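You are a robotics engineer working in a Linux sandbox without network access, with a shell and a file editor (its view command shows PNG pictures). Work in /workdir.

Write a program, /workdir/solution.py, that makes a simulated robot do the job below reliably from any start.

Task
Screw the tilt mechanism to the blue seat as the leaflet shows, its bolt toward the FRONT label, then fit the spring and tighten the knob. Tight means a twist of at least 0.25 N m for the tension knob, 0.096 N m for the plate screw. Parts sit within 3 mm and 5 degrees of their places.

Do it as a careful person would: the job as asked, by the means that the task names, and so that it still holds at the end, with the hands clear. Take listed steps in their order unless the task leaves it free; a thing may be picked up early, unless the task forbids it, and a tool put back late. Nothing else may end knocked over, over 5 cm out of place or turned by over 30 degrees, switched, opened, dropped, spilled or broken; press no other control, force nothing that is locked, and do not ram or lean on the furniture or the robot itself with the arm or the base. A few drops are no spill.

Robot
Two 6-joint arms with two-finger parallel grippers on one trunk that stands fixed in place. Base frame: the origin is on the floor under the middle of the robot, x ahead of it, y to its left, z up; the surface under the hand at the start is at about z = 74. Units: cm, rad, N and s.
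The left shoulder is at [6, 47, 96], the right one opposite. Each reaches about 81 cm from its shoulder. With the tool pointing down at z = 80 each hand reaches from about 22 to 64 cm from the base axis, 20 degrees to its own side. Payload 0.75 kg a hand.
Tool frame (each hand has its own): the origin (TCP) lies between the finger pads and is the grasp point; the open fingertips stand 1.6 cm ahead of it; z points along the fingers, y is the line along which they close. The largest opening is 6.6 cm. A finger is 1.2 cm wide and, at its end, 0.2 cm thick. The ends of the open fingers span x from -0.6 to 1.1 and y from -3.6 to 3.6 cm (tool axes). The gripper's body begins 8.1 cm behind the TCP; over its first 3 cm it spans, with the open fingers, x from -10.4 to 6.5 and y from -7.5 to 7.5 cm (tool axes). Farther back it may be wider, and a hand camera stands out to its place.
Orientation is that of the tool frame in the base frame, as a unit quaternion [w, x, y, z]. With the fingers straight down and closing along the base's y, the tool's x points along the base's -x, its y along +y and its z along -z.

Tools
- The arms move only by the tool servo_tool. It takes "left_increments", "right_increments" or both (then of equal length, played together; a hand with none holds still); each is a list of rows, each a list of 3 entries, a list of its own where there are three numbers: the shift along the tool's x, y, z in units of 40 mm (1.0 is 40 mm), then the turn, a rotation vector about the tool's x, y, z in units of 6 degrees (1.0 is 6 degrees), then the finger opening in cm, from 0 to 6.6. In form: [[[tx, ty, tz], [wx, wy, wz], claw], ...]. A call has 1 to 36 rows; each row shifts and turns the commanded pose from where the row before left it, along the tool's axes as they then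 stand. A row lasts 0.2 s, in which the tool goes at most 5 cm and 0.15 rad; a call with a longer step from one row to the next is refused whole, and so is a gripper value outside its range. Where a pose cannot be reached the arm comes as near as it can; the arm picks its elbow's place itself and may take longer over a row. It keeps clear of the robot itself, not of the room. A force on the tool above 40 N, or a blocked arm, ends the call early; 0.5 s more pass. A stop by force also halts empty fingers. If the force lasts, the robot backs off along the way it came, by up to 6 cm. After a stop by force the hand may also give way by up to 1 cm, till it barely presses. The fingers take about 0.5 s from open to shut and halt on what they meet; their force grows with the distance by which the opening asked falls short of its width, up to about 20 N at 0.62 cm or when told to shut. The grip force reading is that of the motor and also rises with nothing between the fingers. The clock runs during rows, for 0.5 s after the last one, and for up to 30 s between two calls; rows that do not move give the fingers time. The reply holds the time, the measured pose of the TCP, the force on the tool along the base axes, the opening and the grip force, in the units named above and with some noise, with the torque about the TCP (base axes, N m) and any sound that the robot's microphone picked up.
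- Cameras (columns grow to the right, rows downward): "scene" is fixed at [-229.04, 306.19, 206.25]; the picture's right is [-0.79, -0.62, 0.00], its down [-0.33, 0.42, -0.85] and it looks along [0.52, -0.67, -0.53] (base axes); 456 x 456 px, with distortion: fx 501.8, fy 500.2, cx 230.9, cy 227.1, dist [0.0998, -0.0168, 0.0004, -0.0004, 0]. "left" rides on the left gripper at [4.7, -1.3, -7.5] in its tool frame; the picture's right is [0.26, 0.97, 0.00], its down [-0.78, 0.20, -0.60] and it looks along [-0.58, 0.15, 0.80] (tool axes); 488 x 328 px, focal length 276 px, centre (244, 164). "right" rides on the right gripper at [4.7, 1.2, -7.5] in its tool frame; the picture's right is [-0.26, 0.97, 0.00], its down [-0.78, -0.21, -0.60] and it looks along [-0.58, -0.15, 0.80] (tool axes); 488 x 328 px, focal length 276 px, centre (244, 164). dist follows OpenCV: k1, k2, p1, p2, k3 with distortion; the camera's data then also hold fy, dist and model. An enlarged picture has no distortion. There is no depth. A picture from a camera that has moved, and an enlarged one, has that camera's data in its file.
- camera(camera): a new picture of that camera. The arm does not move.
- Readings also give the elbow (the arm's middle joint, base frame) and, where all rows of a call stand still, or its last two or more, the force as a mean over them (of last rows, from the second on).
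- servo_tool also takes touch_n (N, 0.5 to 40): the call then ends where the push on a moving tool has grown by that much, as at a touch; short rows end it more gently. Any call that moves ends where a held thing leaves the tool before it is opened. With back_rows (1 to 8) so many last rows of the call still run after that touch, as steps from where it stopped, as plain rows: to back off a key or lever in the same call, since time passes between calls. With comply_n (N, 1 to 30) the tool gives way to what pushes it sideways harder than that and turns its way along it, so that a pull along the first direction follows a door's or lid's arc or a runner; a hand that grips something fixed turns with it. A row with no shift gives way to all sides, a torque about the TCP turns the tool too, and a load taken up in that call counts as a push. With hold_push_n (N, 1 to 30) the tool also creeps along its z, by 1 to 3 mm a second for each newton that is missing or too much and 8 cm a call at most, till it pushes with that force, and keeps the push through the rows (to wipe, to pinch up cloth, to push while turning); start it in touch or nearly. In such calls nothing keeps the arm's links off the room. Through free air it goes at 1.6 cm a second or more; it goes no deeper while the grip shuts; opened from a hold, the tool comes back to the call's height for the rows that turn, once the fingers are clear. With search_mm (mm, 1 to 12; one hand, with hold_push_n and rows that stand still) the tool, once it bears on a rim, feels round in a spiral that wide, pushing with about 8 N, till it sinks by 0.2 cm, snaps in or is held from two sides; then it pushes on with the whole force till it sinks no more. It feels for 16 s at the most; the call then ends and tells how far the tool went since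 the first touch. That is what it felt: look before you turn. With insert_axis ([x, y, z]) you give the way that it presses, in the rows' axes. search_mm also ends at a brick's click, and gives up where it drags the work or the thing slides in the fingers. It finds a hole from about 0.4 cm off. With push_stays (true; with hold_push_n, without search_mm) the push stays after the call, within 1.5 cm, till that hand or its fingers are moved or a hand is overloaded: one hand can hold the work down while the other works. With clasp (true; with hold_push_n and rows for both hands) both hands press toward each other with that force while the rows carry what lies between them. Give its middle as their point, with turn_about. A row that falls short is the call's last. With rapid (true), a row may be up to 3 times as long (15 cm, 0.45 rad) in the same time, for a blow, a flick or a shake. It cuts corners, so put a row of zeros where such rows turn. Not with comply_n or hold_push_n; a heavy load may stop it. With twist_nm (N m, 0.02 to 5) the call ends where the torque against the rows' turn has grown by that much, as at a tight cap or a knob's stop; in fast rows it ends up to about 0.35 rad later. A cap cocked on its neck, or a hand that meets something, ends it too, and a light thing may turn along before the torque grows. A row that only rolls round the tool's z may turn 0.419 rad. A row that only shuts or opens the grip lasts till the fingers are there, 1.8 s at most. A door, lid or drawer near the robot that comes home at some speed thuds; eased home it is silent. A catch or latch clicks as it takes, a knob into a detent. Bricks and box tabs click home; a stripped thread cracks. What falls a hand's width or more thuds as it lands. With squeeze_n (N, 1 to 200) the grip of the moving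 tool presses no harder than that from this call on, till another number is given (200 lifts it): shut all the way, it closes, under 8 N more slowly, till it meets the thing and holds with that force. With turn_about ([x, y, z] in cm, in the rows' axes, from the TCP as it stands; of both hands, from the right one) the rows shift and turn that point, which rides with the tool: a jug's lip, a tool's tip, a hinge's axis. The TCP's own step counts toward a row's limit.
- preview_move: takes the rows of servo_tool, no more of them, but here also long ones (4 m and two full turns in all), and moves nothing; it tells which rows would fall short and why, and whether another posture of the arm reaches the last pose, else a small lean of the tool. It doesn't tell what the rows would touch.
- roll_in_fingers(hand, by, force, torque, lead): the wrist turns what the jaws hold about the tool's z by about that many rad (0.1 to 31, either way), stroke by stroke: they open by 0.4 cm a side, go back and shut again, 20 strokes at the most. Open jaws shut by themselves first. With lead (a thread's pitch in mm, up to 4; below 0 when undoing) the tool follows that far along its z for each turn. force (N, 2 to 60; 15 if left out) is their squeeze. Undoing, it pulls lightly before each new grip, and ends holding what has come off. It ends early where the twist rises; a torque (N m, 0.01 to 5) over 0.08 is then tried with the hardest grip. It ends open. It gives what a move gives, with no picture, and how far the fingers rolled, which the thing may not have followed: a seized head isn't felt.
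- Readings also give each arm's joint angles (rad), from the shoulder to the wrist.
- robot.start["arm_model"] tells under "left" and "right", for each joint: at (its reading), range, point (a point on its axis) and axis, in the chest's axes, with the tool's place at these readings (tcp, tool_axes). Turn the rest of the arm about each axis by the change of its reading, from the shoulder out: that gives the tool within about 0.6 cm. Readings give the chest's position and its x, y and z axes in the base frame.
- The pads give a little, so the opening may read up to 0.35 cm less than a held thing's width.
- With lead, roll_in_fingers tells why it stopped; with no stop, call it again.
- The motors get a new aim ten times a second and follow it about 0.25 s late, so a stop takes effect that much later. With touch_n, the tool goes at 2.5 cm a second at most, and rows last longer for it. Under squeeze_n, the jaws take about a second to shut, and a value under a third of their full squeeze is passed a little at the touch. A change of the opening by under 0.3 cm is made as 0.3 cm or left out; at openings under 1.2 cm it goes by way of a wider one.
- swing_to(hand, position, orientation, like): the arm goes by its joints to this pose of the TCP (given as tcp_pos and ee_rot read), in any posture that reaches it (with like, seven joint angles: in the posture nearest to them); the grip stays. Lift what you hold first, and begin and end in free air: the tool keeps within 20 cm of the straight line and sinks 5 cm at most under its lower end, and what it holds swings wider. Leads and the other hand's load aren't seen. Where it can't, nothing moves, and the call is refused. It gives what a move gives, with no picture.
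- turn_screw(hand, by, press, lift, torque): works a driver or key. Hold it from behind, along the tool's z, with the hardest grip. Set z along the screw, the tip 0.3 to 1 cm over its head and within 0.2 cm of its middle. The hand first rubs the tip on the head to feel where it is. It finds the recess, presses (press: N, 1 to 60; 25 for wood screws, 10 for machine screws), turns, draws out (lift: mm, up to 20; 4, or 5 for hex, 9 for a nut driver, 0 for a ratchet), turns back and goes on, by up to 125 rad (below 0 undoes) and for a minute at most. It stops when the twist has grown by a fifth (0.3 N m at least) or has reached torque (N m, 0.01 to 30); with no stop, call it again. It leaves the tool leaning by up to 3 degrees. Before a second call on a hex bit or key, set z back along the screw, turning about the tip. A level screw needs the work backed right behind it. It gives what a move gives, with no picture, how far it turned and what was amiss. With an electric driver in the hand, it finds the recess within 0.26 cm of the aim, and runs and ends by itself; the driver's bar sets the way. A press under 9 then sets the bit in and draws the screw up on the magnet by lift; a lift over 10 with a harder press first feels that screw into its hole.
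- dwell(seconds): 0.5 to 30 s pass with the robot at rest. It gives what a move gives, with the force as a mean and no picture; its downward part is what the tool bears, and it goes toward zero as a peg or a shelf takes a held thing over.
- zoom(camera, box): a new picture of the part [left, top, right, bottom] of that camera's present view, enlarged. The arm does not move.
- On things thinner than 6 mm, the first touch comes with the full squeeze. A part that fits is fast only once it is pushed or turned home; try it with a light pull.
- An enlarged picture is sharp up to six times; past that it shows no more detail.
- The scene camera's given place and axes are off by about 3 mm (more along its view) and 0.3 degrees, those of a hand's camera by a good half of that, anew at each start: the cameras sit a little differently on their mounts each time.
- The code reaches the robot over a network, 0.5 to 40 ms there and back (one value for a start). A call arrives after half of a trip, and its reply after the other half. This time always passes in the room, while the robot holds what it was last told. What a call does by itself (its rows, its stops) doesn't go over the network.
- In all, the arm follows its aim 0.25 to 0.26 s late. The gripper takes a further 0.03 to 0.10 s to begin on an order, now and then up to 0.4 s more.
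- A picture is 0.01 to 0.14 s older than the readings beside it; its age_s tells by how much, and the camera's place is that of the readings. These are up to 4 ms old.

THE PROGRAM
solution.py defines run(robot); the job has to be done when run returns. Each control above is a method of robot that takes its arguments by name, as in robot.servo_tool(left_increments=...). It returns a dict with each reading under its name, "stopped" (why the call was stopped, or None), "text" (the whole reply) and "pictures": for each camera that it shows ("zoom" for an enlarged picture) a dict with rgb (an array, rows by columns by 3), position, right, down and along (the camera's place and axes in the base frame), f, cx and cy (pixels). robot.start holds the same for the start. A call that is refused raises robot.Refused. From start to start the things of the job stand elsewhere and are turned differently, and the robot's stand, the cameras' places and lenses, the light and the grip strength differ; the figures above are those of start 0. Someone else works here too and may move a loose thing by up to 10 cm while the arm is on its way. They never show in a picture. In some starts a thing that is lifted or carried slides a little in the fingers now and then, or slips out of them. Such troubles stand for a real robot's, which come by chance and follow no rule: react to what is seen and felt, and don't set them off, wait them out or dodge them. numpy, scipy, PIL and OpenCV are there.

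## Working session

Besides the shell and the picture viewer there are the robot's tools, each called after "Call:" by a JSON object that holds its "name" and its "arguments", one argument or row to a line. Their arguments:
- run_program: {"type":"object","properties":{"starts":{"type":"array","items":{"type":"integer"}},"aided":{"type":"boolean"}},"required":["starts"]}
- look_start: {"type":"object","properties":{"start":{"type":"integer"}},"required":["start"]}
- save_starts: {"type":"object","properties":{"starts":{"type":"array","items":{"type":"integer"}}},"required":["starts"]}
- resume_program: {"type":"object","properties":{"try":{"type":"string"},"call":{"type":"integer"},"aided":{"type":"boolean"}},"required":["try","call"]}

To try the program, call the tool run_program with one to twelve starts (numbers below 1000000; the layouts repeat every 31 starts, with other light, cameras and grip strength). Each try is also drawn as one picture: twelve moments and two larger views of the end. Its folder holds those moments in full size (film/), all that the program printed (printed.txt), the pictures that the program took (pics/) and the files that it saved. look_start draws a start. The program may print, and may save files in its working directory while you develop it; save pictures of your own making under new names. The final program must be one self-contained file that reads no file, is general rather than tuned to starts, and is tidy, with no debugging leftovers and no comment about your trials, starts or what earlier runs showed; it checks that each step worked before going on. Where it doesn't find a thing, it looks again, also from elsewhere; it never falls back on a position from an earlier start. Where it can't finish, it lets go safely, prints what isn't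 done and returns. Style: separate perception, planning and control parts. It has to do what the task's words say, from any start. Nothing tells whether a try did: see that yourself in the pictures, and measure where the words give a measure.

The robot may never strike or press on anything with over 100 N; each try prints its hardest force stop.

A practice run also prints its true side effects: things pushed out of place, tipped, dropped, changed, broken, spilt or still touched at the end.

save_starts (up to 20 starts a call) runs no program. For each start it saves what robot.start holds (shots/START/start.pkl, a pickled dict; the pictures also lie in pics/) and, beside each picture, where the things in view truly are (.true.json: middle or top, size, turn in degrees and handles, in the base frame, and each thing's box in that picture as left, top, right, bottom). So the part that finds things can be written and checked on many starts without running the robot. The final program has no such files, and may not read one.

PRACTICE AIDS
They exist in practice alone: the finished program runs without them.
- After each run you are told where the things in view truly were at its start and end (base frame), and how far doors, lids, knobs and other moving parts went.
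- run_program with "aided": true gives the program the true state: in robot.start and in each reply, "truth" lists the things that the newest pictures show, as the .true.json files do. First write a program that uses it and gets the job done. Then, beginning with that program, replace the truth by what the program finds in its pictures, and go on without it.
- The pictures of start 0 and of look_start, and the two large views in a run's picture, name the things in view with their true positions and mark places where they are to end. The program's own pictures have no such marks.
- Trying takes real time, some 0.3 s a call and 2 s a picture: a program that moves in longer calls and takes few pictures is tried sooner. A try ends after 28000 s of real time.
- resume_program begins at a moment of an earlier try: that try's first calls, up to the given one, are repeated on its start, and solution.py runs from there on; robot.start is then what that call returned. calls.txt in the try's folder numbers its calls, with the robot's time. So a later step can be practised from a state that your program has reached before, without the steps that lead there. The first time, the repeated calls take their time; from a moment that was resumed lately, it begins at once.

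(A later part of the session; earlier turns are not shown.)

```bash
cd /workdir; ./ov.sh 111; wc -l src/*.py; cat ov.sh sh.sh
```

```text
== runs/111_start157: cal:103 mech:390 right:416 screws:675 driver:962 spring:1061 
   Failure: the tension knob that fell was not found 
   Failure: the tension knob that fell was not found 
   Failure: the tension knob that fell was not found 
== runs/111_start158: cal:98 mech:240 right:261 screws:551 driver:917 spring:972 
   #1189 SHOULDER [0.561 1.032 0.38 0.741 1.337 1.669] [0.564 0.996 0.394 0.741 1.323 1.657] [847.258] 
   Failure: the tension knob that fell was not found 
   Failure: the tension knob that fell was not found 
   Failure: the tension knob that fell was not found 
== runs/111_start159: cal:101 mech:232 right:253 screws:451 driver:750 spring:811 knob:928 tight:1085 
== runs/111_start160: cal:107 mech:217 right:236 screws:442 driver:801 spring:858 knob:920 tight:1080 
== runs/111_start161: cal:104 mech:188 right:215 
   Bumped: emulated 
   Failure: the mechanism's holes and the inserts are not seen 
   Failure: the mechanism's holes and the inserts are not seen 
== runs/111_start162: cal:104 mech:159 right:186 screws:482 driver:773 spring:832 knob:907 tight:1065 
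== runs/111_start163: cal:95 mech:204 right:229 
   #254 TROUBLE [ 40.587 -23.011 95.269] 
   Failure: the screw that fell was not found 
   Failure: the screw that fell was not found 
   Failure: the screw that fell was not found 
== runs/111_start164: cal:99 mech:268 right:287 screws:535 driver:827 spring:887 
   Failure: the tension knob that fell was not found 
   Failure: the tension knob that fell was not found 
   Failure: the tension knob does not go over the bolt 
== runs/111_start174: cal:113 mech:707 right:732 
   Bumped: emulated 
   Failure: the screw that fell was not found screws:1528 driver:1845 spring:1908 
   Failure: the tension knob that fell was not found knob:2440 tight:2653 
== runs/111_start180: cal:101 mech:476 right:500 screws:770 driver:1105 spring:1163 
   Failure: the tension knob that fell was not found 
   Failure: the tension knob that fell was not found 
   Failure: the tension knob that fell was not found 
== runs/111_start184: cal:111 mech:166 right:191 
   Bumped: emulated 
   #639 TROUBLE [50.531 17.542 82.879] screws:1232 driver:1565 spring:1625 
   Failure: the tension knob that fell was not found 
   Failure: the tension knob that fell was not found knob:3165 tight:3371 
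== runs/111_start187: cal:101 mech:357 right:378 screws:823 
   NoPath: no free path for the right hand 
   Bumped: left hand: stopped (left hand): the force on the tool passed its limit at 40 N (the readings are from  
   Failure: the electric screwdriver that fell was not found 
   Failure: the tilt mechanism was not found 
   250 src/10_geometry.py
   391 src/20_vision.py
   183 src/25_parts.py
   293 src/30_perception.py
   334 src/40_planning.py
   351 src/50_control.py
   244 src/60_task.py
   139 src/61_salvage.py
   213 src/62_mechanism.py
   211 src/63_screws.py
   358 src/64_driver.py
   230 src/65_bolt.py
    32 src/70_main.py
  3229 total
#!/bin/bash
for r in runs/$1*; do echo -n "== $r: "; grep 'checkpoint\|TROUBLE\|Failure:\|Error\|Bumped:\|Dropped:\|NoPath:\|SHOULDER' $r/o.txt | sed 's/  */ /g;s/<run_path>.//' | cut -c1-${W:-110} | awk '/checkpoint/{printf "%s:%s ", $3,$5; next}{printf "\n   %s ", $0}'; echo; done
#!/bin/bash
# sh.sh N [pattern to drop] : shows the log of a run
for d in runs/$1*; do echo "== $d"; grep -v '^    \|^  File\|^$' $d/o.txt | grep -v "${2:-@@@}" | sed 's/  */ /g' | cut -c1-${W:-150} | tail -${N:-70}; done
```

```bash
cd /workdir; cat src/63_screws.py
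```

```text
class ScrewStep:
    """Stands a screw in each hole. Those beyond the right hand's reach pass through a hole that both hands reach."""

    def __init__(self, bench):
        self.bench = bench
        self.salvage = Salvage(bench)
        self.stock = [0, 1, 2, 3]
        self.heads = bench.heads
        self.puts = {}
        self.drift = np.zeros((4, 3))   # by how much each hole was last seen off its noted place
        self.stuck = np.zeros(4)        # how often a screw did not come out of each hole

    def head_at(self, k):
        return np.r_[(self.bench.seat(Seat.HOLES[k]) + self.drift[k])[:2], Screw.STANDING]

    def standing(self, hand, k):
        """Where the head of the screw in a hole shows; None if there is none."""
        head = self.head_at(k)
        return self.bench.inspect(hand, head, lambda view: find_head(view, Screw.ON_PLATE, head, 0.5, 0.58), views=3)

    def in_block(self, slot):
        """Where the head of the screw in a slot of the block shows; None if there is none."""
        bench = self.bench
        spot = bench.places[ScrewBlock](ScrewBlock.HEADS[slot])
        return bench.inspect(bench.right, spot, lambda view: find_head(view, Screw.ON_WOOD, spot, 0.8, 0.7),
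                             [ScrewBlock.NAME])

    def fetch(self, k):
        """Takes a screw from the block to a hole; the block is looked for anew if none shows."""
        bench = self.bench
        if bench.inspect(bench.right, self.hole_at(k), lambda view: self.sight(view, k)) is None:
            self.resettle()
        for _ in range(3):
            for slot in self.stock:
                head = self.in_block(slot)
                if head is not None:
                    self.stock.remove(slot)
                    if not self.bring(Pose(head), self.plan(Pose(head), [bench.right], [k])):
                        self.stock.append(slot)
                    return
            bench.find(bench.right, ScrewBlock, [bench.places[ScrewBlock].p], 12)
        self.stock, bench.lost = self.stock[1:], bench.places[ScrewBlock].p

    def plan(self, place, hands, holes):
        """The best way to take a screw from a place to one of some holes: hand, hole, and the grips there and here."""
        options = []
        for hand in hands:
            takes = hand.planner.grips(Screw, place, 3.5, head_on=place.R[2, 2] < 0.99)
            for k in holes:
                pair = hand.planner.pair(takes, self.puts[hand, k])
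                if pair is not None:
                    options.append((pair[0].cost + pair[1].cost + 0.5 * holes.index(k), hand, k, *pair))
        return min(options, key=lambda option: option[0])[1:] if options else None

    def hole_at(self, k):
        return self.bench.places[Mechanism](Seat.HOLES[k]) + self.drift[k]

    def sight(self, view, k):
        """Notes where a hole of the plate shows in a picture, as the light seat drifts; gives that place or None."""
        seen = find_hole(view, self.hole_at(k), 0.6)
        dbg('   sight', k, self.drift[k], seen if seen is None else seen - self.hole_at(k))
        if seen is not None:
            self.drift[k] += seen - self.hole_at(k)
        return seen

    def target(self, hand, k):
        """Where the held screw's tip is to go: between the insert and the plate's hole."""
        if hand.pose.inverse()(self.hole_at(k))[0] > -0.5:   # else the screw hides the hole
            view = hand.picture(self.hole_at(k), 3.5)
            view.gap = Hand.OPEN   # it shows past the fingertips
            self.sight(view, k)
        return 0.7 * (self.bench.seat(Seat.HOLES[k]) + self.drift[k]) + 0.3 * self.hole_at(k)

    def sink(self, hand, tip, goal, height):
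        """Lowers the tip from a height over the plate toward its goal; gives how far it stays above that."""
        hand.approach(goal.shifted((Mechanism.PLATE + height) * UP), tip, within=0.05, tries=4)
        for depth in (0.2, 0.62):
            if hand.advance(goal.shifted(-depth * UP), tip) > 0.25:
                break
        return (hand.pose(tip) - goal(tip))[2]

    def put(self, hand, held, grip, k):
        """Lowers the held screw into a hole, feeling round about if it stops short. Tells if it went in."""
        bench, tip, stops = self.bench, held(Screw.TIP), []
        bench.make_room(hand, grip.before)
        hand.travel(grip.before)
        target = self.target(hand, k)
        for spot in round_about(target, 0.17, 0.33):
            goal = Pose(spot - grip.pose.R @ tip, grip.pose.R)
            height = max([0.4] + [stop for stop, _ in stops])
            stops.append((self.sink(hand, tip, goal, height), goal))
            dbg('   sink', k, spot - target, hand.pose(tip) - goal(tip))
            lowest, best = min(stops, key=lambda stop: stop[0])
            deep = max(-0.37, max(stop for stop, _ in stops) - 0.65)
            if lowest < deep and best is not goal:
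                hand.rise(0.4, 0.9)
                lowest = self.sink(hand, tip, best, height)
            if lowest < deep:
                return True
            hand.rise(0.4, 0.9)
        hand.rise(2.5)
        return False

    def bring(self, place, plan):
        """Takes a screw to a hole; tells if it came away. If it ends elsewhere, that spot is noted."""
        if plan is None:
            raise Failure("a screw is out of reach")
        bench, (hand, k, take, put) = self.bench, plan
        dbg('bring', hand.name, k, take.pose.R[:, 2], put.pose.R[:, 2])
        bench.make_room(hand, take.before)
        held = hand.pick_up(Screw, place, take)
        if held is None:
            return False
        if self.put(hand, held, put, k):
            hand.let_go(Screw)
            self.heads[k] = self.standing(hand, k)
            bench.lost = self.head_at(k) if self.heads[k] is None else None
            dbg('stands', k, self.heads[k])
        else:
            bench.lost = self.put_aside(hand, held, put)
            self.resettle()
        return True

    def put_aside(self, hand, held, grip):
        """Stands the held screw on a free spot of the seat, to be taken anew."""
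        places = [Pose(spot - Screw.TIP) for spot in self.bench.seat(Seat.FREE)]
        options = [(place, other) for place in places
                   for other in hand.planner.grips(Screw, place, 3.5, styles=[grip.style])]
        if not options:
            raise Failure("a screw does not go into its hole")
        return self.salvage.set_down(hand, Screw, held, *min(options, key=lambda option: option[1].cost))

    def retrieve(self, free):
        """Looks for the lost screw in the holes close by, else wherever it lies, and takes it to a free hole."""
        bench, spot = self.bench, self.bench.lost
        slots = bench.places[ScrewBlock](ScrewBlock.HEADS)
        for k in (k for k in free if norm((self.head_at(k) - spot)[:2]) < 6):
            self.heads[k] = self.standing(bench.nearer(spot), k)
            if self.heads[k] is not None:
                bench.lost = None
                return
        for slot in (slot for slot in range(4) if slot not in self.stock and norm((slots[slot] - spot)[:2]) < 6):
            if self.in_block(slot) is not None:
                self.stock, bench.lost = self.stock + [slot], None
                return
        known = [head for head in self.heads if head is not None]
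        known += [*slots[self.stock], bench.places[Mechanism](Mechanism.BOLT)]
        place, hands = self.salvage.find(Screw, spot, known), (bench.left, bench.right)
        bench.lost, plan = place.p, self.plan(place, hands, free)
        if plan is None:
            bench.lost = self.salvage.lay_out(Screw, place, lambda other: self.plan(other, hands, free))
        else:
            self.bring(place, plan)

    def plan_puts(self):
        self.puts = {(hand, k): hand.planner.grips(Screw, Pose(self.head_at(k)), 3.5)
                     for hand in (self.bench.left, self.bench.right) for k in range(4)}

    def resettle(self):
        """Finds the work anew, as it may have shifted; fewer than two screws do not keep its holes lined up."""
        bench, count = self.bench, sum(head is not None for head in self.heads)
        if count:
            bench.follow_work()
        if count < 2:
            bench.park(bench.right)
            MechanismStep(bench).line_up()
            bench.park(bench.left)
        self.drift[:] = 0.0
        self.plan_puts()

    def plan_order(self):
        """The hole that screws pass through, the holes that the left hand serves from it, and the holes' order."""
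        left, right = (np.array([min((grip.cost for grip in self.puts[hand, k]), default=99) for k in range(4)])
                       for hand in (self.bench.left, self.bench.right))
        station = int((left + right + 2 * self.stuck).argmin())
        remote = [k for k in range(4) if k != station and right[k] > left[k] + 1.5]
        dbg(left.round(1), right.round(1), station, remote)
        return station, remote, remote + [k for k in range(4) if k not in remote and k != station] + [station]

    def pass_on(self, station, k):
        """Takes the screw from one hole to another with the left hand."""
        bench = self.bench
        place, bench.lost, self.heads[station] = Pose(self.heads[station]), self.heads[station], None
        bench.park(bench.right)
        self.stuck[station] += not self.bring(place, self.plan(place, [bench.left], [k]))
        bench.park(bench.left)

    def run(self):
        bench = self.bench
        if self.puts:
            self.resettle()
        else:
            self.plan_puts()
        for _ in range(24):
            station, remote, order = self.plan_order()
            free = [k for k in order if self.heads[k] is None]
            if not free:
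                return
            try:
                if bench.lost is not None:
                    self.retrieve(free)
                elif free[0] in remote and station not in free:
                    self.pass_on(station, free[0])
                else:
                    self.fetch(station if free[0] in remote else free[0])
            except Dropped:
                bench.after_drop()
                dbg('TROUBLE', bench.lost)
        raise Failure("not all screws could be set in")
```

```bash
cd /workdir; N=50 W=200 ./sh.sh 111_start163; ls runs/111_start163 runs/111_start163/film | head -50; cat t83.py; cat t64.py
```

```text
== runs/111_start163
#1543 likely 0.5 [ 37.507 -16.491 79.8 ]
#1554 fallen ['0/79.8:0.18', '79/79.8:0.23', '180/79.8:0.19']
#1554 examine screw [ 37.507 -16.491 79.8 ] 0.24 (array([ 37.518, -14.636, 80.457]), array([0.154, 0.97 , 0.191]))
#1554 likely 0.46 [ 37.427 -14.971 79.8 ]
#1564 fallen ['0/79.8:0.21', '79/79.8:0.21', '180/79.8:0.22']
#1564 examine screw [ 37.427 -14.971 79.8 ] 0.2 (array([ 37.513, -15.886, 79.8 ]), array([ 0., 0., -1.]))
#1564 likely 0.46 [ 33.107 -13.051 79.8 ]
#1574 fallen ['0/79.8:0.18', '0/80.1:0.16', '79/79.8:0.30', '79/80.1:0.25', '180/79.8:0.26', '180/80.1:0.22']
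#1574 examine screw [ 33.107 -13.051 79.8 ] 0.31 (array([ 31.93 , -12.655, 80.457]), array([-0.948, 0.254, 0.191]))
#1574 likely 0.46 [ 43.267 -15.211 79.8 ]
#1585 fallen ['0/79.8:0.14', '79/79.8:0.27', '180/79.8:0.21']
#1585 examine screw [ 43.267 -15.211 79.8 ] 0.29 (array([ 41.721, -15.342, 80.457]), array([-0.718, 0.669, 0.191]))
#1654 likely 0.59 [ 48.481 -12.131 79.8 ]
#1663 fallen ['0/80.1:0.15', '79/80.1:0.29', '180/80.1:0.24']
#1663 examine screw [ 48.481 -12.131 79.8 ] 0.3 (array([ 50.17 , -11.429, 80.737]), array([ 0.718, -0.669, 0.191]))
#1676 likely 0.52 [ 33.547 -11.651 79.8 ]
#1687 fallen ['0/80.1:0.15', '79/80.1:0.24', '180/80.1:0.25']
#1687 examine screw [ 33.547 -11.651 79.8 ] 0.26 (array([ 33.604, -11.537, 80.08 ]), array([ 0., 0., -1.]))
#1698 likely 0.6 [ 37.574 -34.478 74. ]
#1698 examine screw [ 37.574 -34.478 74. ] 0.0 None
#1715 likely 0.51 [ 37.227 -24.025 74. ]
#1738 fallen ['0/74.0:0.32', '79/74.0:0.32', '180/74.0:0.24']
#1738 examine screw [ 37.227 -24.025 74. ] 0.33 (array([ 37.09 , -22.479, 74.657]), array([0.12 , 0.974, 0.191]))
#1738 likely 0.51 [ 34.774 -13.358 79.8 ]
#1749 fallen ['0/79.8:0.11', '0/80.1:0.11', '79/79.8:0.31', '79/80.1:0.26', '180/79.8:0.20', '180/80.1:0.17']
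#1749 examine screw [ 34.774 -13.358 79.8 ] 0.33 (array([ 34.198, -13.302, 80.457]), array([ 0.939, -0.287, 0.191]))
#1749 likely 0.49 [38.854 -6.665 79.8 ]
#1762 fallen ['0/80.1:0.11', '0/83.8:0.14', '79/80.1:0.16', '79/83.8:0.22', '180/80.1:0.11', '180/83.8:0.12']
#1762 examine screw [38.854 -6.665 79.8 ] 0.23 (array([38.657, -7.231, 84.457]), array([-0.254, 0.948, 0.191]))
#1762 likely 0.48 [38.774 -8.185 83.8 ]
#1771 fallen ['0/80.1:0.09', '0/83.8:0.11', '79/80.1:0.17', '79/83.8:0.30', '180/80.1:0.11', '180/83.8:0.18']
#1771 examine screw [38.774 -8.185 83.8 ] 0.32 (array([38.777, -5.579, 84.457]), array([-0.254, 0.948, 0.191]))
#1846 likely 0.53 [ 33.727 -18.351 79.8 ]
#1855 fallen ['0/74.0:0.13', '0/79.8:0.12', '79/74.0:0.13', '79/79.8:0.16', '180/74.0:0.09', '180/79.8:0.15']
#1855 examine screw [ 33.727 -18.351 79.8 ] 0.17 (array([ 32.446, -16.836, 80.457]), array([-0.939, 0.287, 0.191]))
#1883 likely 0.51 [ 39.527 -28.511 74. ]
#1897 fallen ['0/74.0:0.01', '79/74.0:0.04', '180/74.0:0.02']
#1897 examine screw [ 39.527 -28.511 74. ] 0.06 (array([ 37.824, -29.671, 74.657]), array([-0.904, 0.384, 0.191]))
#1897 likely 0.49 [ 39.287 -24.191 74. ]
#1913 fallen ['0/74.0:0.20', '79/74.0:0.21', '180/74.0:0.15']
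#1913 examine screw [ 39.287 -24.191 74. ] 0.21 (array([ 38.998, -24.287, 74.657]), array([-0.461, -0.867, 0.191]))
#1913 likely 0.46 [ 46.187 -13.598 79.8 ]
#1923 fallen ['0/79.8:0.16', '0/80.1:0.13', '79/79.8:0.30', '79/80.1:0.28', '180/79.8:0.18', '180/80.1:0.17']
#1923 examine screw [ 46.187 -13.598 79.8 ] 0.34 (array([ 46.898, -14. , 80.457]), array([ 0.882, -0.43 , 0.191]))
#1923 likely 0.46 [ 44.427 -19.251 74. ]
#1933 fallen ['0/74.0:0.05', '0/79.8:0.06', '79/74.0:0.05', '79/79.8:0.07', '180/74.0:0.02', '180/79.8:0.05']
#1933 examine screw [ 44.427 -19.251 74. ] 0.08 (array([ 43.405, -17.36 , 80.457]), array([-0.794, 0.577, 0.191]))
#1933 STEPFAIL Traceback (most recent call last):
<run_path>.Failure: the screw that fell was not found
#1940 real 2230 s, 1941 calls
runs/111_start163:
cal.ck
calls.txt
film
film.png
log.pkl
mech.ck
o.txt
pics
printed.txt
right.ck
solution.py

runs/111_start163/film:
00_0s.png
01_50s.png
02_110s.png
03_173s.png
04_267s.png
05_410s.png
06_623s.png
07_767s.png
08_945s.png
09_1162s.png
10_1506s.png
11_1826s.png
import pickle,sys,numpy as np
L=pickle.load(open(sys.argv[1]+'/log.pkl','rb'))
h=sys.argv[4] if len(sys.argv)>4 else 'right'
for i in range(int(sys.argv[2]),int(sys.argv[3])):
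    n,kw,o=L[i]
    if h+'_tcp_pos' not in o: print(i,n); continue
    rows=kw.get(h+'_increments')
    print(i,n,len(rows) if rows else '',{k:v for k,v in kw.items() if 'incr' not in k and k not in('hand','position','orientation','like')},'t',o['t'],o[h+'_tcp_pos'],'q6',o[h+'_joint angles'][-1],'F',o[h+'_force'],'T',o[h+'_torque'],'gap',o[h+'_finger_gap'],o[h+'_gripper_force'],o['stopped'] or '',[l[:120] for l in o['text'].split('\n') if 'heard' in l])
exec(open('dev/off.py').read())
run,ck,src=sys.argv[1:4]; ids=[int(a) for a in sys.argv[4:]]
J,V,L=loadck('runs/'+run,ck,'runs/'+src)
ids=[max(j for j in V if j<=i) for i in ids]; print(ids,[V[i].pose.p.round(1) for i in ids])
tile([gam(bgr(V[i]),0.7) for i in ids],3 if len(ids)!=4 else 2)
```

```bash
cd /workdir; cat src/50_control.py; cat src/60_task.py
```

```text
# ======================================================================================
# Control
# ======================================================================================

class Dropped(Failure):
    """What a hand held has left it."""


class Bumped(Failure):
    """A move was ended by something in its way."""


class Tight(Failure):
    """A turn was ended by the twist against it."""


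class NoPath(Failure):
    """No free way leads to a posture."""


class Link:
    """The connection to the robot; keeps the newest readings."""

    def __init__(self, robot):
        self.robot = robot
        self.reading = robot.start
        self.at_rest = True
        self.clicks = 0

    def call(self, tool, **arguments):
        reply = getattr(self.robot, tool)(**arguments)
        self.clicks += "heard: click" in reply["text"]
        if "left_tcp_pos" in reply:
            self.reading = reply
            self.at_rest = tool == "dwell"
        return reply


class Hand:
    """Moves one arm, making up for the sag and the friction of its soft joints."""

    OPEN = 6.6
    STIFFNESS = np.array([70.0, 270.0, 200.0, 55.0, 150.0, 30.0]) * 100   # N cm per rad
    SAG = np.array([0.0, 3.1, 2.5, 11.0, 7.0, 0.0]) / 1000                # rad per N m of the arm's weight
    FRICTION = np.array([2.8, 2.3, 2.0, 2.5, 3.3, 2.8]) / 1000            # rad by which a moving joint trails
    GRIND = np.array([0.0, 1.7, 1.8, 8.0, 1.5, 0.0]) / 1000               # more of that per N m that it bears

    def __init__(self, link, name, obstacles):
        self.link = link
        self.name = name
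        self.arm = Arm(name, link.robot.start)
        self.body = Body(self.arm)
        self.planner = Planner(self.body, obstacles)
        self.opening = self.OPEN
        self.bias = np.zeros(6)
        self._joints = None, None
        self.lag = np.zeros(6)
        self.pivot = None
        self.command = self.origin = self.q

    # ---- readings

    @property
    def q(self):
        if self._joints[0] is not self.link.reading:
            self._joints = self.link.reading, self.arm.joints_of(self.link.reading)
        return self._joints[1]

    @property
    def pose(self):
        return self.arm.tool(self.q)

    @property
    def gap(self):
        return self.link.reading[self.name + "_finger_gap"]

    def cover(self):
        """Centres and radii of spheres that cover the arm and its gripper."""
        centres, radii = self.body.spheres(self.q, load=False)
        return centres[0], radii

    def rest(self, seconds=0.5):
        """Stands still; gives the mean force on the tool."""
        reply = self._check(self.link.call("dwell", seconds=seconds))
        return np.array(reply.get(self.name + "_mean force", reply[self.name + "_force"]))

    # ---- single calls

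    def _check(self, reply):
        if why := reply["stopped"]:
            self.command = self.q
            kind = Dropped if "left the tool" in why else Tight if "torque grew" in why else Bumped
            raise kind(f"{self.name} hand: {why}")
        return reply

    def aim(self, command, splits=3):
        """Sends the joints straight to a command."""
        pose = self.arm.chain(command)[0]
        try:
            reply = self.link.call("swing_to", hand=self.name, position=pose.p.tolist(),
                                   orientation=np.roll(Rotation.from_matrix(pose.R).as_quat(), 1).tolist(),
                                   like=np.insert(command, 2, 0.0).tolist())
        except self.link.robot.Refused:
            if not splits or self.planner.distance(command, self.command) < 4:
                return self.lead([self.command, command])
            self.aim((self.command + command) / 2, splits - 1)
            return self.aim(command, splits - 1)
        self.command = np.array(command)
        return self._check(reply)

    def play(self, rows, **options):
        for i in range(0, len(rows), 36):
            reply = self._check(self.link.call("servo_tool", **{self.name + "_increments": rows[i:i + 36]}, **options))
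        return reply

    def grip(self, opening, rows=3, **options):
        """Opens or shuts the fingers; gives the gap."""
        self.opening = opening
        self.play([[[0, 0, 0], [0, 0, 0], opening]] * rows, **options)
        self.body.opening = self.gap
        return self.gap

    def picture(self, around=None, span=None):
        """A picture of this hand's camera; with a point and a span (cm), enlarged to show that much round it."""
        if not self.link.at_rest:
            self.rest()
        view = View(self.arm, self.q, self.gap)
        zoom = 1.0 if around is None else min(6.0, SIZE[1] * view.grain(around) / span)
        if zoom < 1.2:
            reply = self.link.call("camera", camera=self.name)
        else:
            corner = np.clip(view.project(around) - SIZE / zoom / 2, 0, SIZE - SIZE / zoom)
            reply = self.link.call("zoom", camera=self.name, box=[*corner.tolist(), *(corner + SIZE / zoom).tolist()])
        return View(self.arm, self.q, self.gap, next(iter(reply["pictures"].values())), self.planner.other.cover())

    # ---- moves

    def offset(self, q, sense, point=(0.0, 0.0, 0.0), push=(0.0, 0.0, 0.0)):
        """By how much to overshoot a posture when the joints move in a sense and a point of the tool pushes."""
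        own = self.arm.weight(q)
        extra = (self.arm.jacobian(q)[2] * self.body.weight + self.arm.jacobian(q, point)[:3].T @ push)
        friction = self.FRICTION + self.GRIND * np.abs(own - extra / 100)
        return self.bias - self.SAG * own + extra / self.STIFFNESS + sense * friction

    def move(self, q):
        """A straight joint move."""
        self.origin = self.q
        self.aim(q + self.offset(q, np.clip((q - self.q) / 0.003, -1, 1)))

    def lead(self, commands, pace=0.12, **options):
        """Sends the joints through close-set commands, the first being the present one; pace is a row's turn."""
        poses, rows = [self.arm.chain(q)[0] for q in commands], []
        for i, (a, b) in enumerate(zip(poses, poses[1:])):
            ease = 2 if i in (0, len(poses) - 2) else 1
            parts = ease * math.ceil(max(norm(b.p - a.p) / 3, norm(log_rot(a.R.T @ b.R)) / pace, 0.1))
            for k in range(parts):
                step = a.toward(b, k / parts).inverse() @ a.toward(b, (k + 1) / parts)
                rows.append([(step.p / 4).tolist(), (log_rot(step.R) / deg(6)).tolist(), self.opening])
        self.command = commands[-1]
        self.play(rows, **options)

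    def follow(self, path, pace=0.12, **options):
        """Goes smoothly through close-set postures, the first being the present one."""
        commands = [b + self.offset(b, np.clip((b - a) / 0.002, -1, 1)) for a, b in zip(path, path[1:])]
        self.lead([self.command] + commands, pace, **options)

    def route(self, goal, ignore):
        """A free path to a posture, and if it keeps the hand's tilt: it should with a load, must with a heavy one."""
        steady, heavy = len(self.body.load) > 0, self.body.weight > 5
        path = self.planner.route(self.q, goal, steady, ignore, 500 if heavy or not steady else 120)
        if path is None and steady and not heavy:
            steady, path = False, self.planner.route(self.q, goal, False, ignore)
        if path is None:
            raise NoPath(f"no free path for the {self.name} hand")
        dbg('travel', steady, [self.arm.tool(q).p.round() for q in path]) if len(self.body.load) else 0
        return path, steady

    def swing(self, path):
        """Goes along a path by straight joint moves, short ones with a heavy load; tells if the shoulder kept up."""
        for a, b in zip(path, path[1:]):
            stride = 7 if self.body.weight else 45
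            parts = math.ceil(max(self.planner.distance(a, b) / stride, np.abs(b - a).max() / 1.6, 0.1))
            for q in np.linspace(a, b, parts + 1)[1:]:
                self.move(q)
                if self.q[1] > q[1] + 0.035:
                    dbg('SHOULDER', self.q, q, self.body.moment(self.q))
                    self.body.weaken(self.q)
                    self.relax()
                    return False
        return True

    def travel(self, goal, ignore=()):
        """Goes to a posture by a planned path."""
        self.bias *= 0.5
        for _ in range(4):
            path, steady = self.route(goal, ignore)
            if steady:
                for a, b in zip(path, path[1:]):
                    self.follow(self.planner.leg(a, b, steady))
            if steady or self.swing(path):
                return
        raise NoPath(f"the {self.name} shoulder does not lift its load")

    def visit(self, goal):
        """Tries to travel to a posture that is not essential; after a bump the arm goes back. Tells if it got there."""
        try:
            self.travel(goal)
        except NoPath:
            return False
        except Bumped:
            self.move(self.origin)
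            return False
        return True

    def posture(self, pose, swivel=False):
        """The posture for a pose close by. An overloaded shoulder stays if the held thing may pivot instead."""
        if self.pivot is not None and self.body.overloaded(self.q)[0] and pose.p[2] > self.pose.p[2] - 2:
            return self.arm.without_shoulder(self.q, pose, self.pivot, swivel)
        q = self.arm.solve(pose, self.q, 0.0)
        if q is None or np.abs(q - self.q).max() > 1.0:
            raise Failure(f"the {self.name} hand cannot reach {pose.p.round(1)} from where it is")
        return q

    def rate(self, goal, way):
        """How the joints turn for each cm that the tool comes along a way up to a pose."""
        return (self.posture(goal) - self.posture(goal.shifted(-0.1 * way))) / 0.1

    def slide(self, goal, step=1.5):
        """Goes to a pose along a straight line."""
        path = self.planner.line(self.q, goal, step)
        if path is None:
            raise Failure(f"the {self.name} hand cannot reach {goal.p.round(1)} in a straight line")
        self.follow(path)

    def approach(self, goal, point=(0.0, 0.0, 0.0), way=-UP, within=0.04, tries=8):
        """Comes up to a pose along a way, again and again, until a point of the tool lands true."""
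        rate = self.rate(goal, way)
        sense = np.where(rate < 0, -1.0, 1.0)
        for attempt in range(tries):
            q = self.posture(goal)
            back = q - sense * np.clip(np.abs(rate), 0.012, 0.1)
            self.aim(back + self.offset(back, -sense))
            self.aim(q + self.offset(q, sense))
            self.bias += (q - self.q) / (attempt + 1.2)
            miss = self.pose(point) - goal(point)
            aside = norm(miss - way * (miss @ way))
            if aside < within * (1 + 0.1 * attempt) and abs(miss @ way) < 0.15:
                break
        self.lag = self.command - q
        return aside

    def advance(self, goal, point=(0.0, 0.0, 0.0), press=0.0):
        """Goes on after an approach, with the joints trailing as they did there. A point may press down (N)."""
        q = self.posture(goal)
        self.aim(q + self.lag - press * self.arm.jacobian(q, point)[2] / self.STIFFNESS)
        return (self.pose(point) - goal(point))[2]

    def step(self, goal, way=-UP):
        """A short move along a way."""
        q = self.posture(goal)
        self.aim(q + self.offset(q, np.clip(self.rate(goal, way) / 0.002, -1, 1)))

    def rise(self, *heights, way=UP):
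        """Goes straight up, or along another way, to these distances from where it is, step by step."""
        begin = self.pose
        for height in heights:
            self.step(begin.shifted(height * way), way)

    def shove(self, point, way, distance, back):
        """Pushes what a point of the tool meets close by over a distance, then backs off. Gives how far that went.

        The arm is a soft spring: it is wound up in steps no longer than what is left to go, so nothing overshoots.
        """
        begin, J = self.pose, self.arm.jacobian(self.q, point)
        give = way @ J[:3] @ (J[:3].T @ way / self.STIFFNESS)
        sense = np.clip(np.linalg.solve(J, np.r_[way, 0, 0, 0]) / 0.002, -1, 1)
        wound = gone = moved = 0.0
        touch = None
        while moved < distance - 0.03 and wound / give < 15 and (touch is not None or gone < 2.2):
            step = float(np.clip(0.7 * (distance - moved), 0.07, 0.6)) if wound / give > 2 else min(0.25, 2 * give)
            q = self.posture(begin.shifted((gone + step) * way))
            self.aim(q + self.offset(q, sense, point, wound / give * way))
            went = (self.pose(point) - begin(point)) @ way - gone
            gone, wound = gone + went, wound + step - went
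            touch = None if wound < max(0.7 * give, 0.14) else gone if touch is None else touch
            moved = 0.0 if touch is None or wound / give < 2 else gone - touch - 0.04
            dbg('      shove F %.1f step %.2f went %.3f moved %.2f' % (wound / give, step, went, moved), (self.pose(point) - begin(point) - gone * way).round(2))
        self.step(begin.shifted(gone * way), -way)
        self.step(begin.shifted((gone - back) * way), -way)
        return moved

    def relax(self):
        """Stops pushing on whatever the hand touches."""
        self.aim(self.q + self.offset(self.q, np.zeros(6)))

    def hold(self, spheres, frame, weight=0.0, pivots=False):
        """Notes that the hand holds a thing that lies at a frame, and if it may pivot about that frame's origin."""
        self.pivot = self.pose.inverse()(frame.p) if pivots else None
        spheres = np.array(spheres, float)
        self.body.load = np.c_[(self.pose.inverse() @ frame)(spheres[:, :3]), spheres[:, 3]]
        self.body.weight = weight

    def pick_up(self, kind, place, grip):
        """Grips a round thing and lifts it a little. Gives its pose in the tool's frame, or None if it stays."""
        way, point = unit(grip.pose.p - self.arm.tool(grip.before).p), grip.pose.inverse()(place.p)
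        self.grip(grip.opening)
        self.travel(grip.before)
        if kind.NEAR < 1:
            self.approach(grip.pose.shifted(-kind.NEAR * way), point, way)
            self.advance(grip.pose)
        else:
            self.approach(grip.pose.shifted(-kind.NEAR * way), way=way, within=0.08, tries=3)
            self.slide(grip.pose, 0.8)
        gap, out = self.grip(0.0), UP if place.R[2, 2] > 0.99 else -way
        dbg('gap', gap, self.pose(point) - place.p, grip.style, grip.pose.R[:, 2])
        if not (kind.WIDTHS[0] < gap < kind.WIDTHS[1] if grip.style else gap > 0.5 * kind.WIDTHS[0]):
            self.planner.shun(self.q)
            return self.let_go(kind, out)
        seen, meant = (pose.inverse()(place.p) for pose in (self.pose, grip.pose))
        held = Pose([seen[0], meant[1], seen[2]], grip.pose.R.T @ place.R)
        self.hold(kind.SPHERES, self.pose @ held)
        self.planner.obstacles.pop(kind.NAME, None)
        begin = self.pose.p
        self.rise(0.4, 0.9, 1.5, way=out)
        if (self.pose.p - begin) @ out < 0.6:   # it sticks
            dbg('STICKS', self.pose.p - begin)
            self.relax()
            self.planner.shun(self.q)
            return self.let_go(kind, out)
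        self.rise(2.15, way=out)
        return held

    def let_go(self, kind, way=UP):
        """Opens the fingers and goes up, clear of the thing."""
        if kind.NEAR < 1:
            self.release(max(kind.OPENING, self.gap + 0.6))
            self.rise(0.4, 0.9, 1.5, 3.5, way=way)
        else:
            self.relax()
            self.release(kind.OPENING)
            self.slide(self.pose.shifted(6.5 * way))

    def withdraw(self):
        """Opens the fingers wide and goes back along them."""
        self.release(self.OPEN)
        self.slide(self.pose.shifted(-6 * self.pose.R[:, 2]))

    def release(self, opening):
        self.body.load, self.body.weight, self.pivot = np.zeros((0, 4)), 0.0, None
        self.grip(opening)

# ======================================================================================
# The job
# ======================================================================================

class Bench:
    """The two hands, what is known of the things, and the ways to look at them."""

    MIDDLE = np.array([50.0, 2.0, Seat.TOP])
    UNSEEN = ("unseen on the left", "unseen on the right")

    def __init__(self, robot):
        self.link = Link(robot)
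        self.obstacles = {
            "table": [Box([12, -300, 0], [300, 300, TABLE])],
            "wall": [Box([-50, -300, 0], [300, -61, 300])],
            "seat": [Box([18, -25, TABLE], [85, 30, Seat.TOP])],
            "leaflet": [Box([62, -40, TABLE], [300, 40, 103])],
            "unseen on the left": [Box([25, 18, TABLE], [90, 62, 86])],
            "unseen on the right": [Box([15, -52, TABLE], [90, -12, 80]), Box([40, -52, TABLE], [90, -20, 98])]}
        self.left, self.right = (Hand(self.link, name, self.obstacles) for name in ("left", "right"))
        self.left.planner.other, self.right.planner.other = self.right, self.left
        self.starts = {hand: hand.q for hand in (self.right, self.left)}
        self.seat = None
        self.places = {}
        self.heads = [None] * 4
        self.lost = None   # where the thing that is being fitted was last, if it is to be looked for

    def other(self, hand):
        return hand.planner.other

    def nearer(self, point):
        return min((self.right, self.left), key=lambda hand: norm(point - hand.arm.shoulder) - 12 * hand.arm.side)

    def after_drop(self):
        """Notes where a hand has lost its load, and takes that hand up."""
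        hand = max((self.left, self.right), key=lambda hand: len(hand.body.load))
        self.lost = hand.pose.p
        hand.release(hand.gap)
        hand.rise(1.0, 4.0)

    def ground(self, point):
        """The point below or above another on which a small thing would come to lie."""
        level = TABLE
        boxes = [box for name in ("seat", ScrewBlock.NAME, ToolBlock.NAME) for box in self.obstacles.get(name, [])[:1]]
        for box in boxes + self.obstacles.get(Mechanism.NAME, [])[1:2]:
            if box.distance(np.r_[point[:2], box.centre[2]]) < 0:
                level = max(level, box.centre[2] + box.half[2])
        if Mechanism.NAME in self.obstacles:
            rim = self.places[Mechanism](Mechanism.RIM.points)
            if cv2.pointPolygonTest(np.float32(rim[:, :2]), (float(point[0]), float(point[1])), False) > 0:
                level = max(level, rim[0, 2])
        return np.r_[point[:2], level]

    def stand_down(self):
        """Lowers what the hands still hold onto whatever is below, lets go, and takes both hands clear."""
        for hand in (self.left, self.right):
            if len(hand.body.load):
                centres, radii = hand.pose(hand.body.load[:, :3]), hand.body.load[:, 3]
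                height = min(centre[2] - radius - self.ground(centre)[2] for centre, radius in zip(centres, radii))
                with contextlib.suppress(Failure):
                    hand.slide(hand.pose.shifted(-max(height, 0.0) * UP), 0.8)
                self.lost = hand.pose.p
            with contextlib.suppress(Failure):
                if hand.opening < Hand.OPEN:
                    hand.withdraw()
        for hand in (self.left, self.right, self.left):
            with contextlib.suppress(Failure):
                self.park(hand)

    def finish(self):
        """Ends with the hands empty, and back where they began."""
        self.stand_down()
        for hand, q in self.starts.items():
            with contextlib.suppress(Failure):
                hand.visit(q)

    def park(self, hand):
        """Takes an empty hand out of the other one's way."""
        q = hand.arm.solve(Pose(hand.arm.shoulder + [26, -hand.arm.side * 2, 16], DOWN), np.zeros(6))
        if hand.planner.distance(q, hand.q) > 2:
            hand.travel(q)

    def make_room(self, hand, goal):
        """Parks the other hand if it is near this one's way."""
        way, other = np.linspace(hand.q, goal, 8), self.other(hand)
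        if Planner.gaps(*hand.body.spheres(way), *other.body.spheres(other.q)).min() < 10:
            self.park(other)

    def watch(self, hand, points, distance, slant, times=1, views=4, ignore=()):
        """Goes from vantage to vantage until each point has been shown so many times; yields at each."""
        points, ignore = points.reshape(-1, 3), self.UNSEEN + tuple(ignore)
        if hand.opening < Hand.OPEN and not len(hand.body.load):
            hand.grip(Hand.OPEN)
        postures = [q for k in hand.planner.random.integers(len(points), size=6) for q in hand.planner.vantages(
            (points[k] + points.mean(0)) / 2, distance, slant, 10)]
        shown = np.array([hand.planner.in_sight(q, points, ignore) for q in postures]).reshape(-1, len(points))
        wanted, eyes = np.full(len(points), times), []
        for _ in range(views):
            gains = (shown * (wanted > 0)).mean(1) / max((wanted > 0).mean(), 0.2)
            for i, q in enumerate(postures):
                sight = unit(hand.arm.camera(q).p - points.mean(0))
                likeness = max((max(0.0, 1 - norm(sight - eye) / 0.6) for eye in eyes), default=0.0)
                gains[i] *= (1 - 0.7 * likeness) / (1 + hand.planner.distance(q, hand.q) / 500)
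            if not postures or gains.max() < 0.1:
                return
            best = int(gains.argmax())
            if hand.visit(postures[best]):
                eyes.append(unit(hand.arm.camera(hand.q).p - points.mean(0)))
                wanted -= shown[best]
                yield
            shown[best] = False

    # ---- loose things

    def note(self, kind, pose):
        self.places[kind] = pose
        self.obstacles[kind.NAME] = [Box(low, high, pose) for low, high in kind.BOXES]

    def survey(self, hand, centre, half, ignore=()):
        """Pictures that together show a square of the table or the seat."""
        region = centre + grid(np.linspace(-1, 1, 9), np.linspace(-1, 1, 9)) * np.r_[np.ones(2) * half, 0] + UP
        return [hand.picture() for _ in self.watch(hand, region, (30, 44), (0, deg(40)), 2, 7, ignore)]

    def find(self, hand, kind, centres, half):
        """Looks for a thing within half of one of some centres, from ever new places."""
        for attempt in range(3):
            views = self.survey(hand, centres[0], half + 3 * attempt, [kind.NAME])
            for centre in centres if views else ():
                pose = locate(views, kind, centre, half + 6 + 3 * attempt)
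                if pose is not None:
                    old = self.places.get(kind, pose).yaw
                    yaw = old + wrap(pose.yaw - old, kind.PERIOD) if kind.PERIOD else 0.0
                    return self.note(kind, Pose(pose.p, rot_z(yaw)))
        raise Failure(f"the {kind.NAME} was not found")

    def inspect(self, hand, spot, finder, ignore=(), views=2):
        """Shows a finder enlarged pictures of a spot from nearly above, from new places until it finds something."""
        points, looked = spot + grid([-1, 1], [-1, 1], 0.3), 0
        for distance, slant in (((14, 24), 25), ((18, 32), 35), ((20, 40), 50)):
            for _ in self.watch(hand, points, distance, (0, deg(slant)), views, views - looked, ignore):
                found, looked = finder(hand.picture(spot, 3.5)), looked + 1
                if found is not None:
                    return found
            if looked == views:
                return None
        if not looked:
            raise Failure(f"the {hand.name} hand gets no view of {spot.round(1)}")
        return None

    def survey_tools(self):
        """Finds the things that lie to the right of the seat."""
        centre = np.array([self.seat.p[0] + 1, -29.0, TABLE])
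        self.park(self.left)
        views, kinds = [], [ToolBlock, ScrewBlock, Spring, Knob]
        for attempt in range(4):
            views += self.survey(self.right, centre, np.array([24, 14]) + 3 * attempt)
            for kind in kinds:
                pose = None if kind in self.places else locate(views, kind, centre, 27 + 3 * attempt)
                if pose is not None:
                    self.note(kind, pose)
            if all(kind in self.places for kind in kinds):
                self.obstacles[Driver.NAME] = [Box(*ToolBlock.TOOLS, self.places[ToolBlock])]
                del self.obstacles["unseen on the right"]
                return
        raise Failure("not found: " + ", ".join(kind.NAME for kind in kinds if kind not in self.places))

    def check(self, kind, views, half=1.5):
        """Finds a thing at about its noted place. Gives how far it has shifted, or None if it is not there."""
        old = self.places[kind]
        pose = locate(views, kind, old.p, half, old.yaw, 0.25)
        if pose is None:
            return None
        self.note(kind, pose)
        return norm(pose.p - old.p)

    def look_again(self, hand, kind):
        """Finds a round thing anew, at its noted place or else round about. Gives how far it has shifted."""
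        old = self.places[kind].p
        for _ in range(3):
            top = self.places[kind].p + kind.HEIGHT * UP
            views = [hand.picture() for _ in self.watch(
                hand, top + grid([-2, 2], [-2, 2], 0.3), (17, 26), (0, deg(25)), 2, 2, [kind.NAME])]
            if views and self.check(kind, views) is not None:
                return norm(self.places[kind].p - old)
            self.find(hand, kind, [old], 12)
        raise Failure(f"the {kind.NAME} is not seen well")

    def follow_work(self):
        """Looks for the mechanism on the seat anew. Tells if it has shifted; so have the seat and the screws then."""
        old = self.places[Mechanism]
        self.park(self.right)
        self.find(self.left, Mechanism, [old.p], 10)
        self.park(self.left)
        dbg('FOLLOW', self.places[Mechanism].p - old.p, self.places[Mechanism].yaw - old.yaw)
        if apart(old, self.places[Mechanism]) < 0.35:
            self.note(Mechanism, old)
            return False
        shift = self.places[Mechanism] @ old.inverse()
        self.set_seat(shift @ self.seat)
        self.heads[:] = [None if head is None else shift(head) for head in self.heads]
        return True

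    # ---- the seat, and the arms' errors

    def set_seat(self, pose):
        self.seat = pose
        self.obstacles["seat"] = [Box(low, high, pose, Seat.CORNER) for low, high in Seat.BOXES]
        self.obstacles["leaflet"] = [Box([pose.p[0] + behind, pose.p[1] - 38, TABLE], [300, pose.p[1] + 38, top])
                                     for behind, top in ((20, 79), (23, 86), (26, 102))]

    def spot_seat(self, hand):
        """Finds the seat's inserts anywhere before the robot."""
        region = self.MIDDLE + grid(np.linspace(-17, 17, 7), np.linspace(-14, 14, 7))
        for _ in self.watch(hand, region, (34, 46), (0, deg(45)), times=6, views=8, ignore=("leaflet",)):
            seat = seat_from_nuts(find_nuts(hand.picture(), self.MIDDLE, 34))
            if seat is not None:
                return seat
        raise Failure("the seat's inserts were not found")

    def calibrate(self):
        """Looks at the seat's inserts from many postures, to learn the seat's place and both arms' errors."""
        self.park(self.right)
        for _ in range(3):
            self.set_seat(self.spot_seat(self.left))
            calibration = Calibration([self.left.arm, self.right.arm])
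            for hand in (self.left, self.right):
                self.park(self.other(hand))
                holes = self.seat(Seat.HOLES)
                postures = hand.planner.vantages(self.seat.p, (24, 40), (0, deg(62)), 50, margin=4.5)
                for hole in holes:
                    postures += hand.planner.vantages(hole, (14, 22), (0, deg(62)), 8, margin=4.5)
                for q in hand.planner.in_order(hand.q, calibration.telling(hand.arm, postures, holes, 12)):
                    if hand.visit(q):
                        view = hand.picture()
                        if calibration.add(view, self.seat, find_nuts(view, self.seat.p, 18)):
                            self.seat, errors = calibration.solve(self.seat)
            views = [view for view, _, _ in calibration.sightings]
            side = label_side(views, self.seat)
            if side and min(sum(view.arm is arm for view in views) for arm in calibration.arms) >= 8 \
                    and np.percentile(errors, 90) < 1.2:
                self.set_seat(self.seat @ Pose(R=rot_z(0 if side > 0 else math.pi)))
                return errors
        raise Failure("the pictures of the seat do not agree")
```

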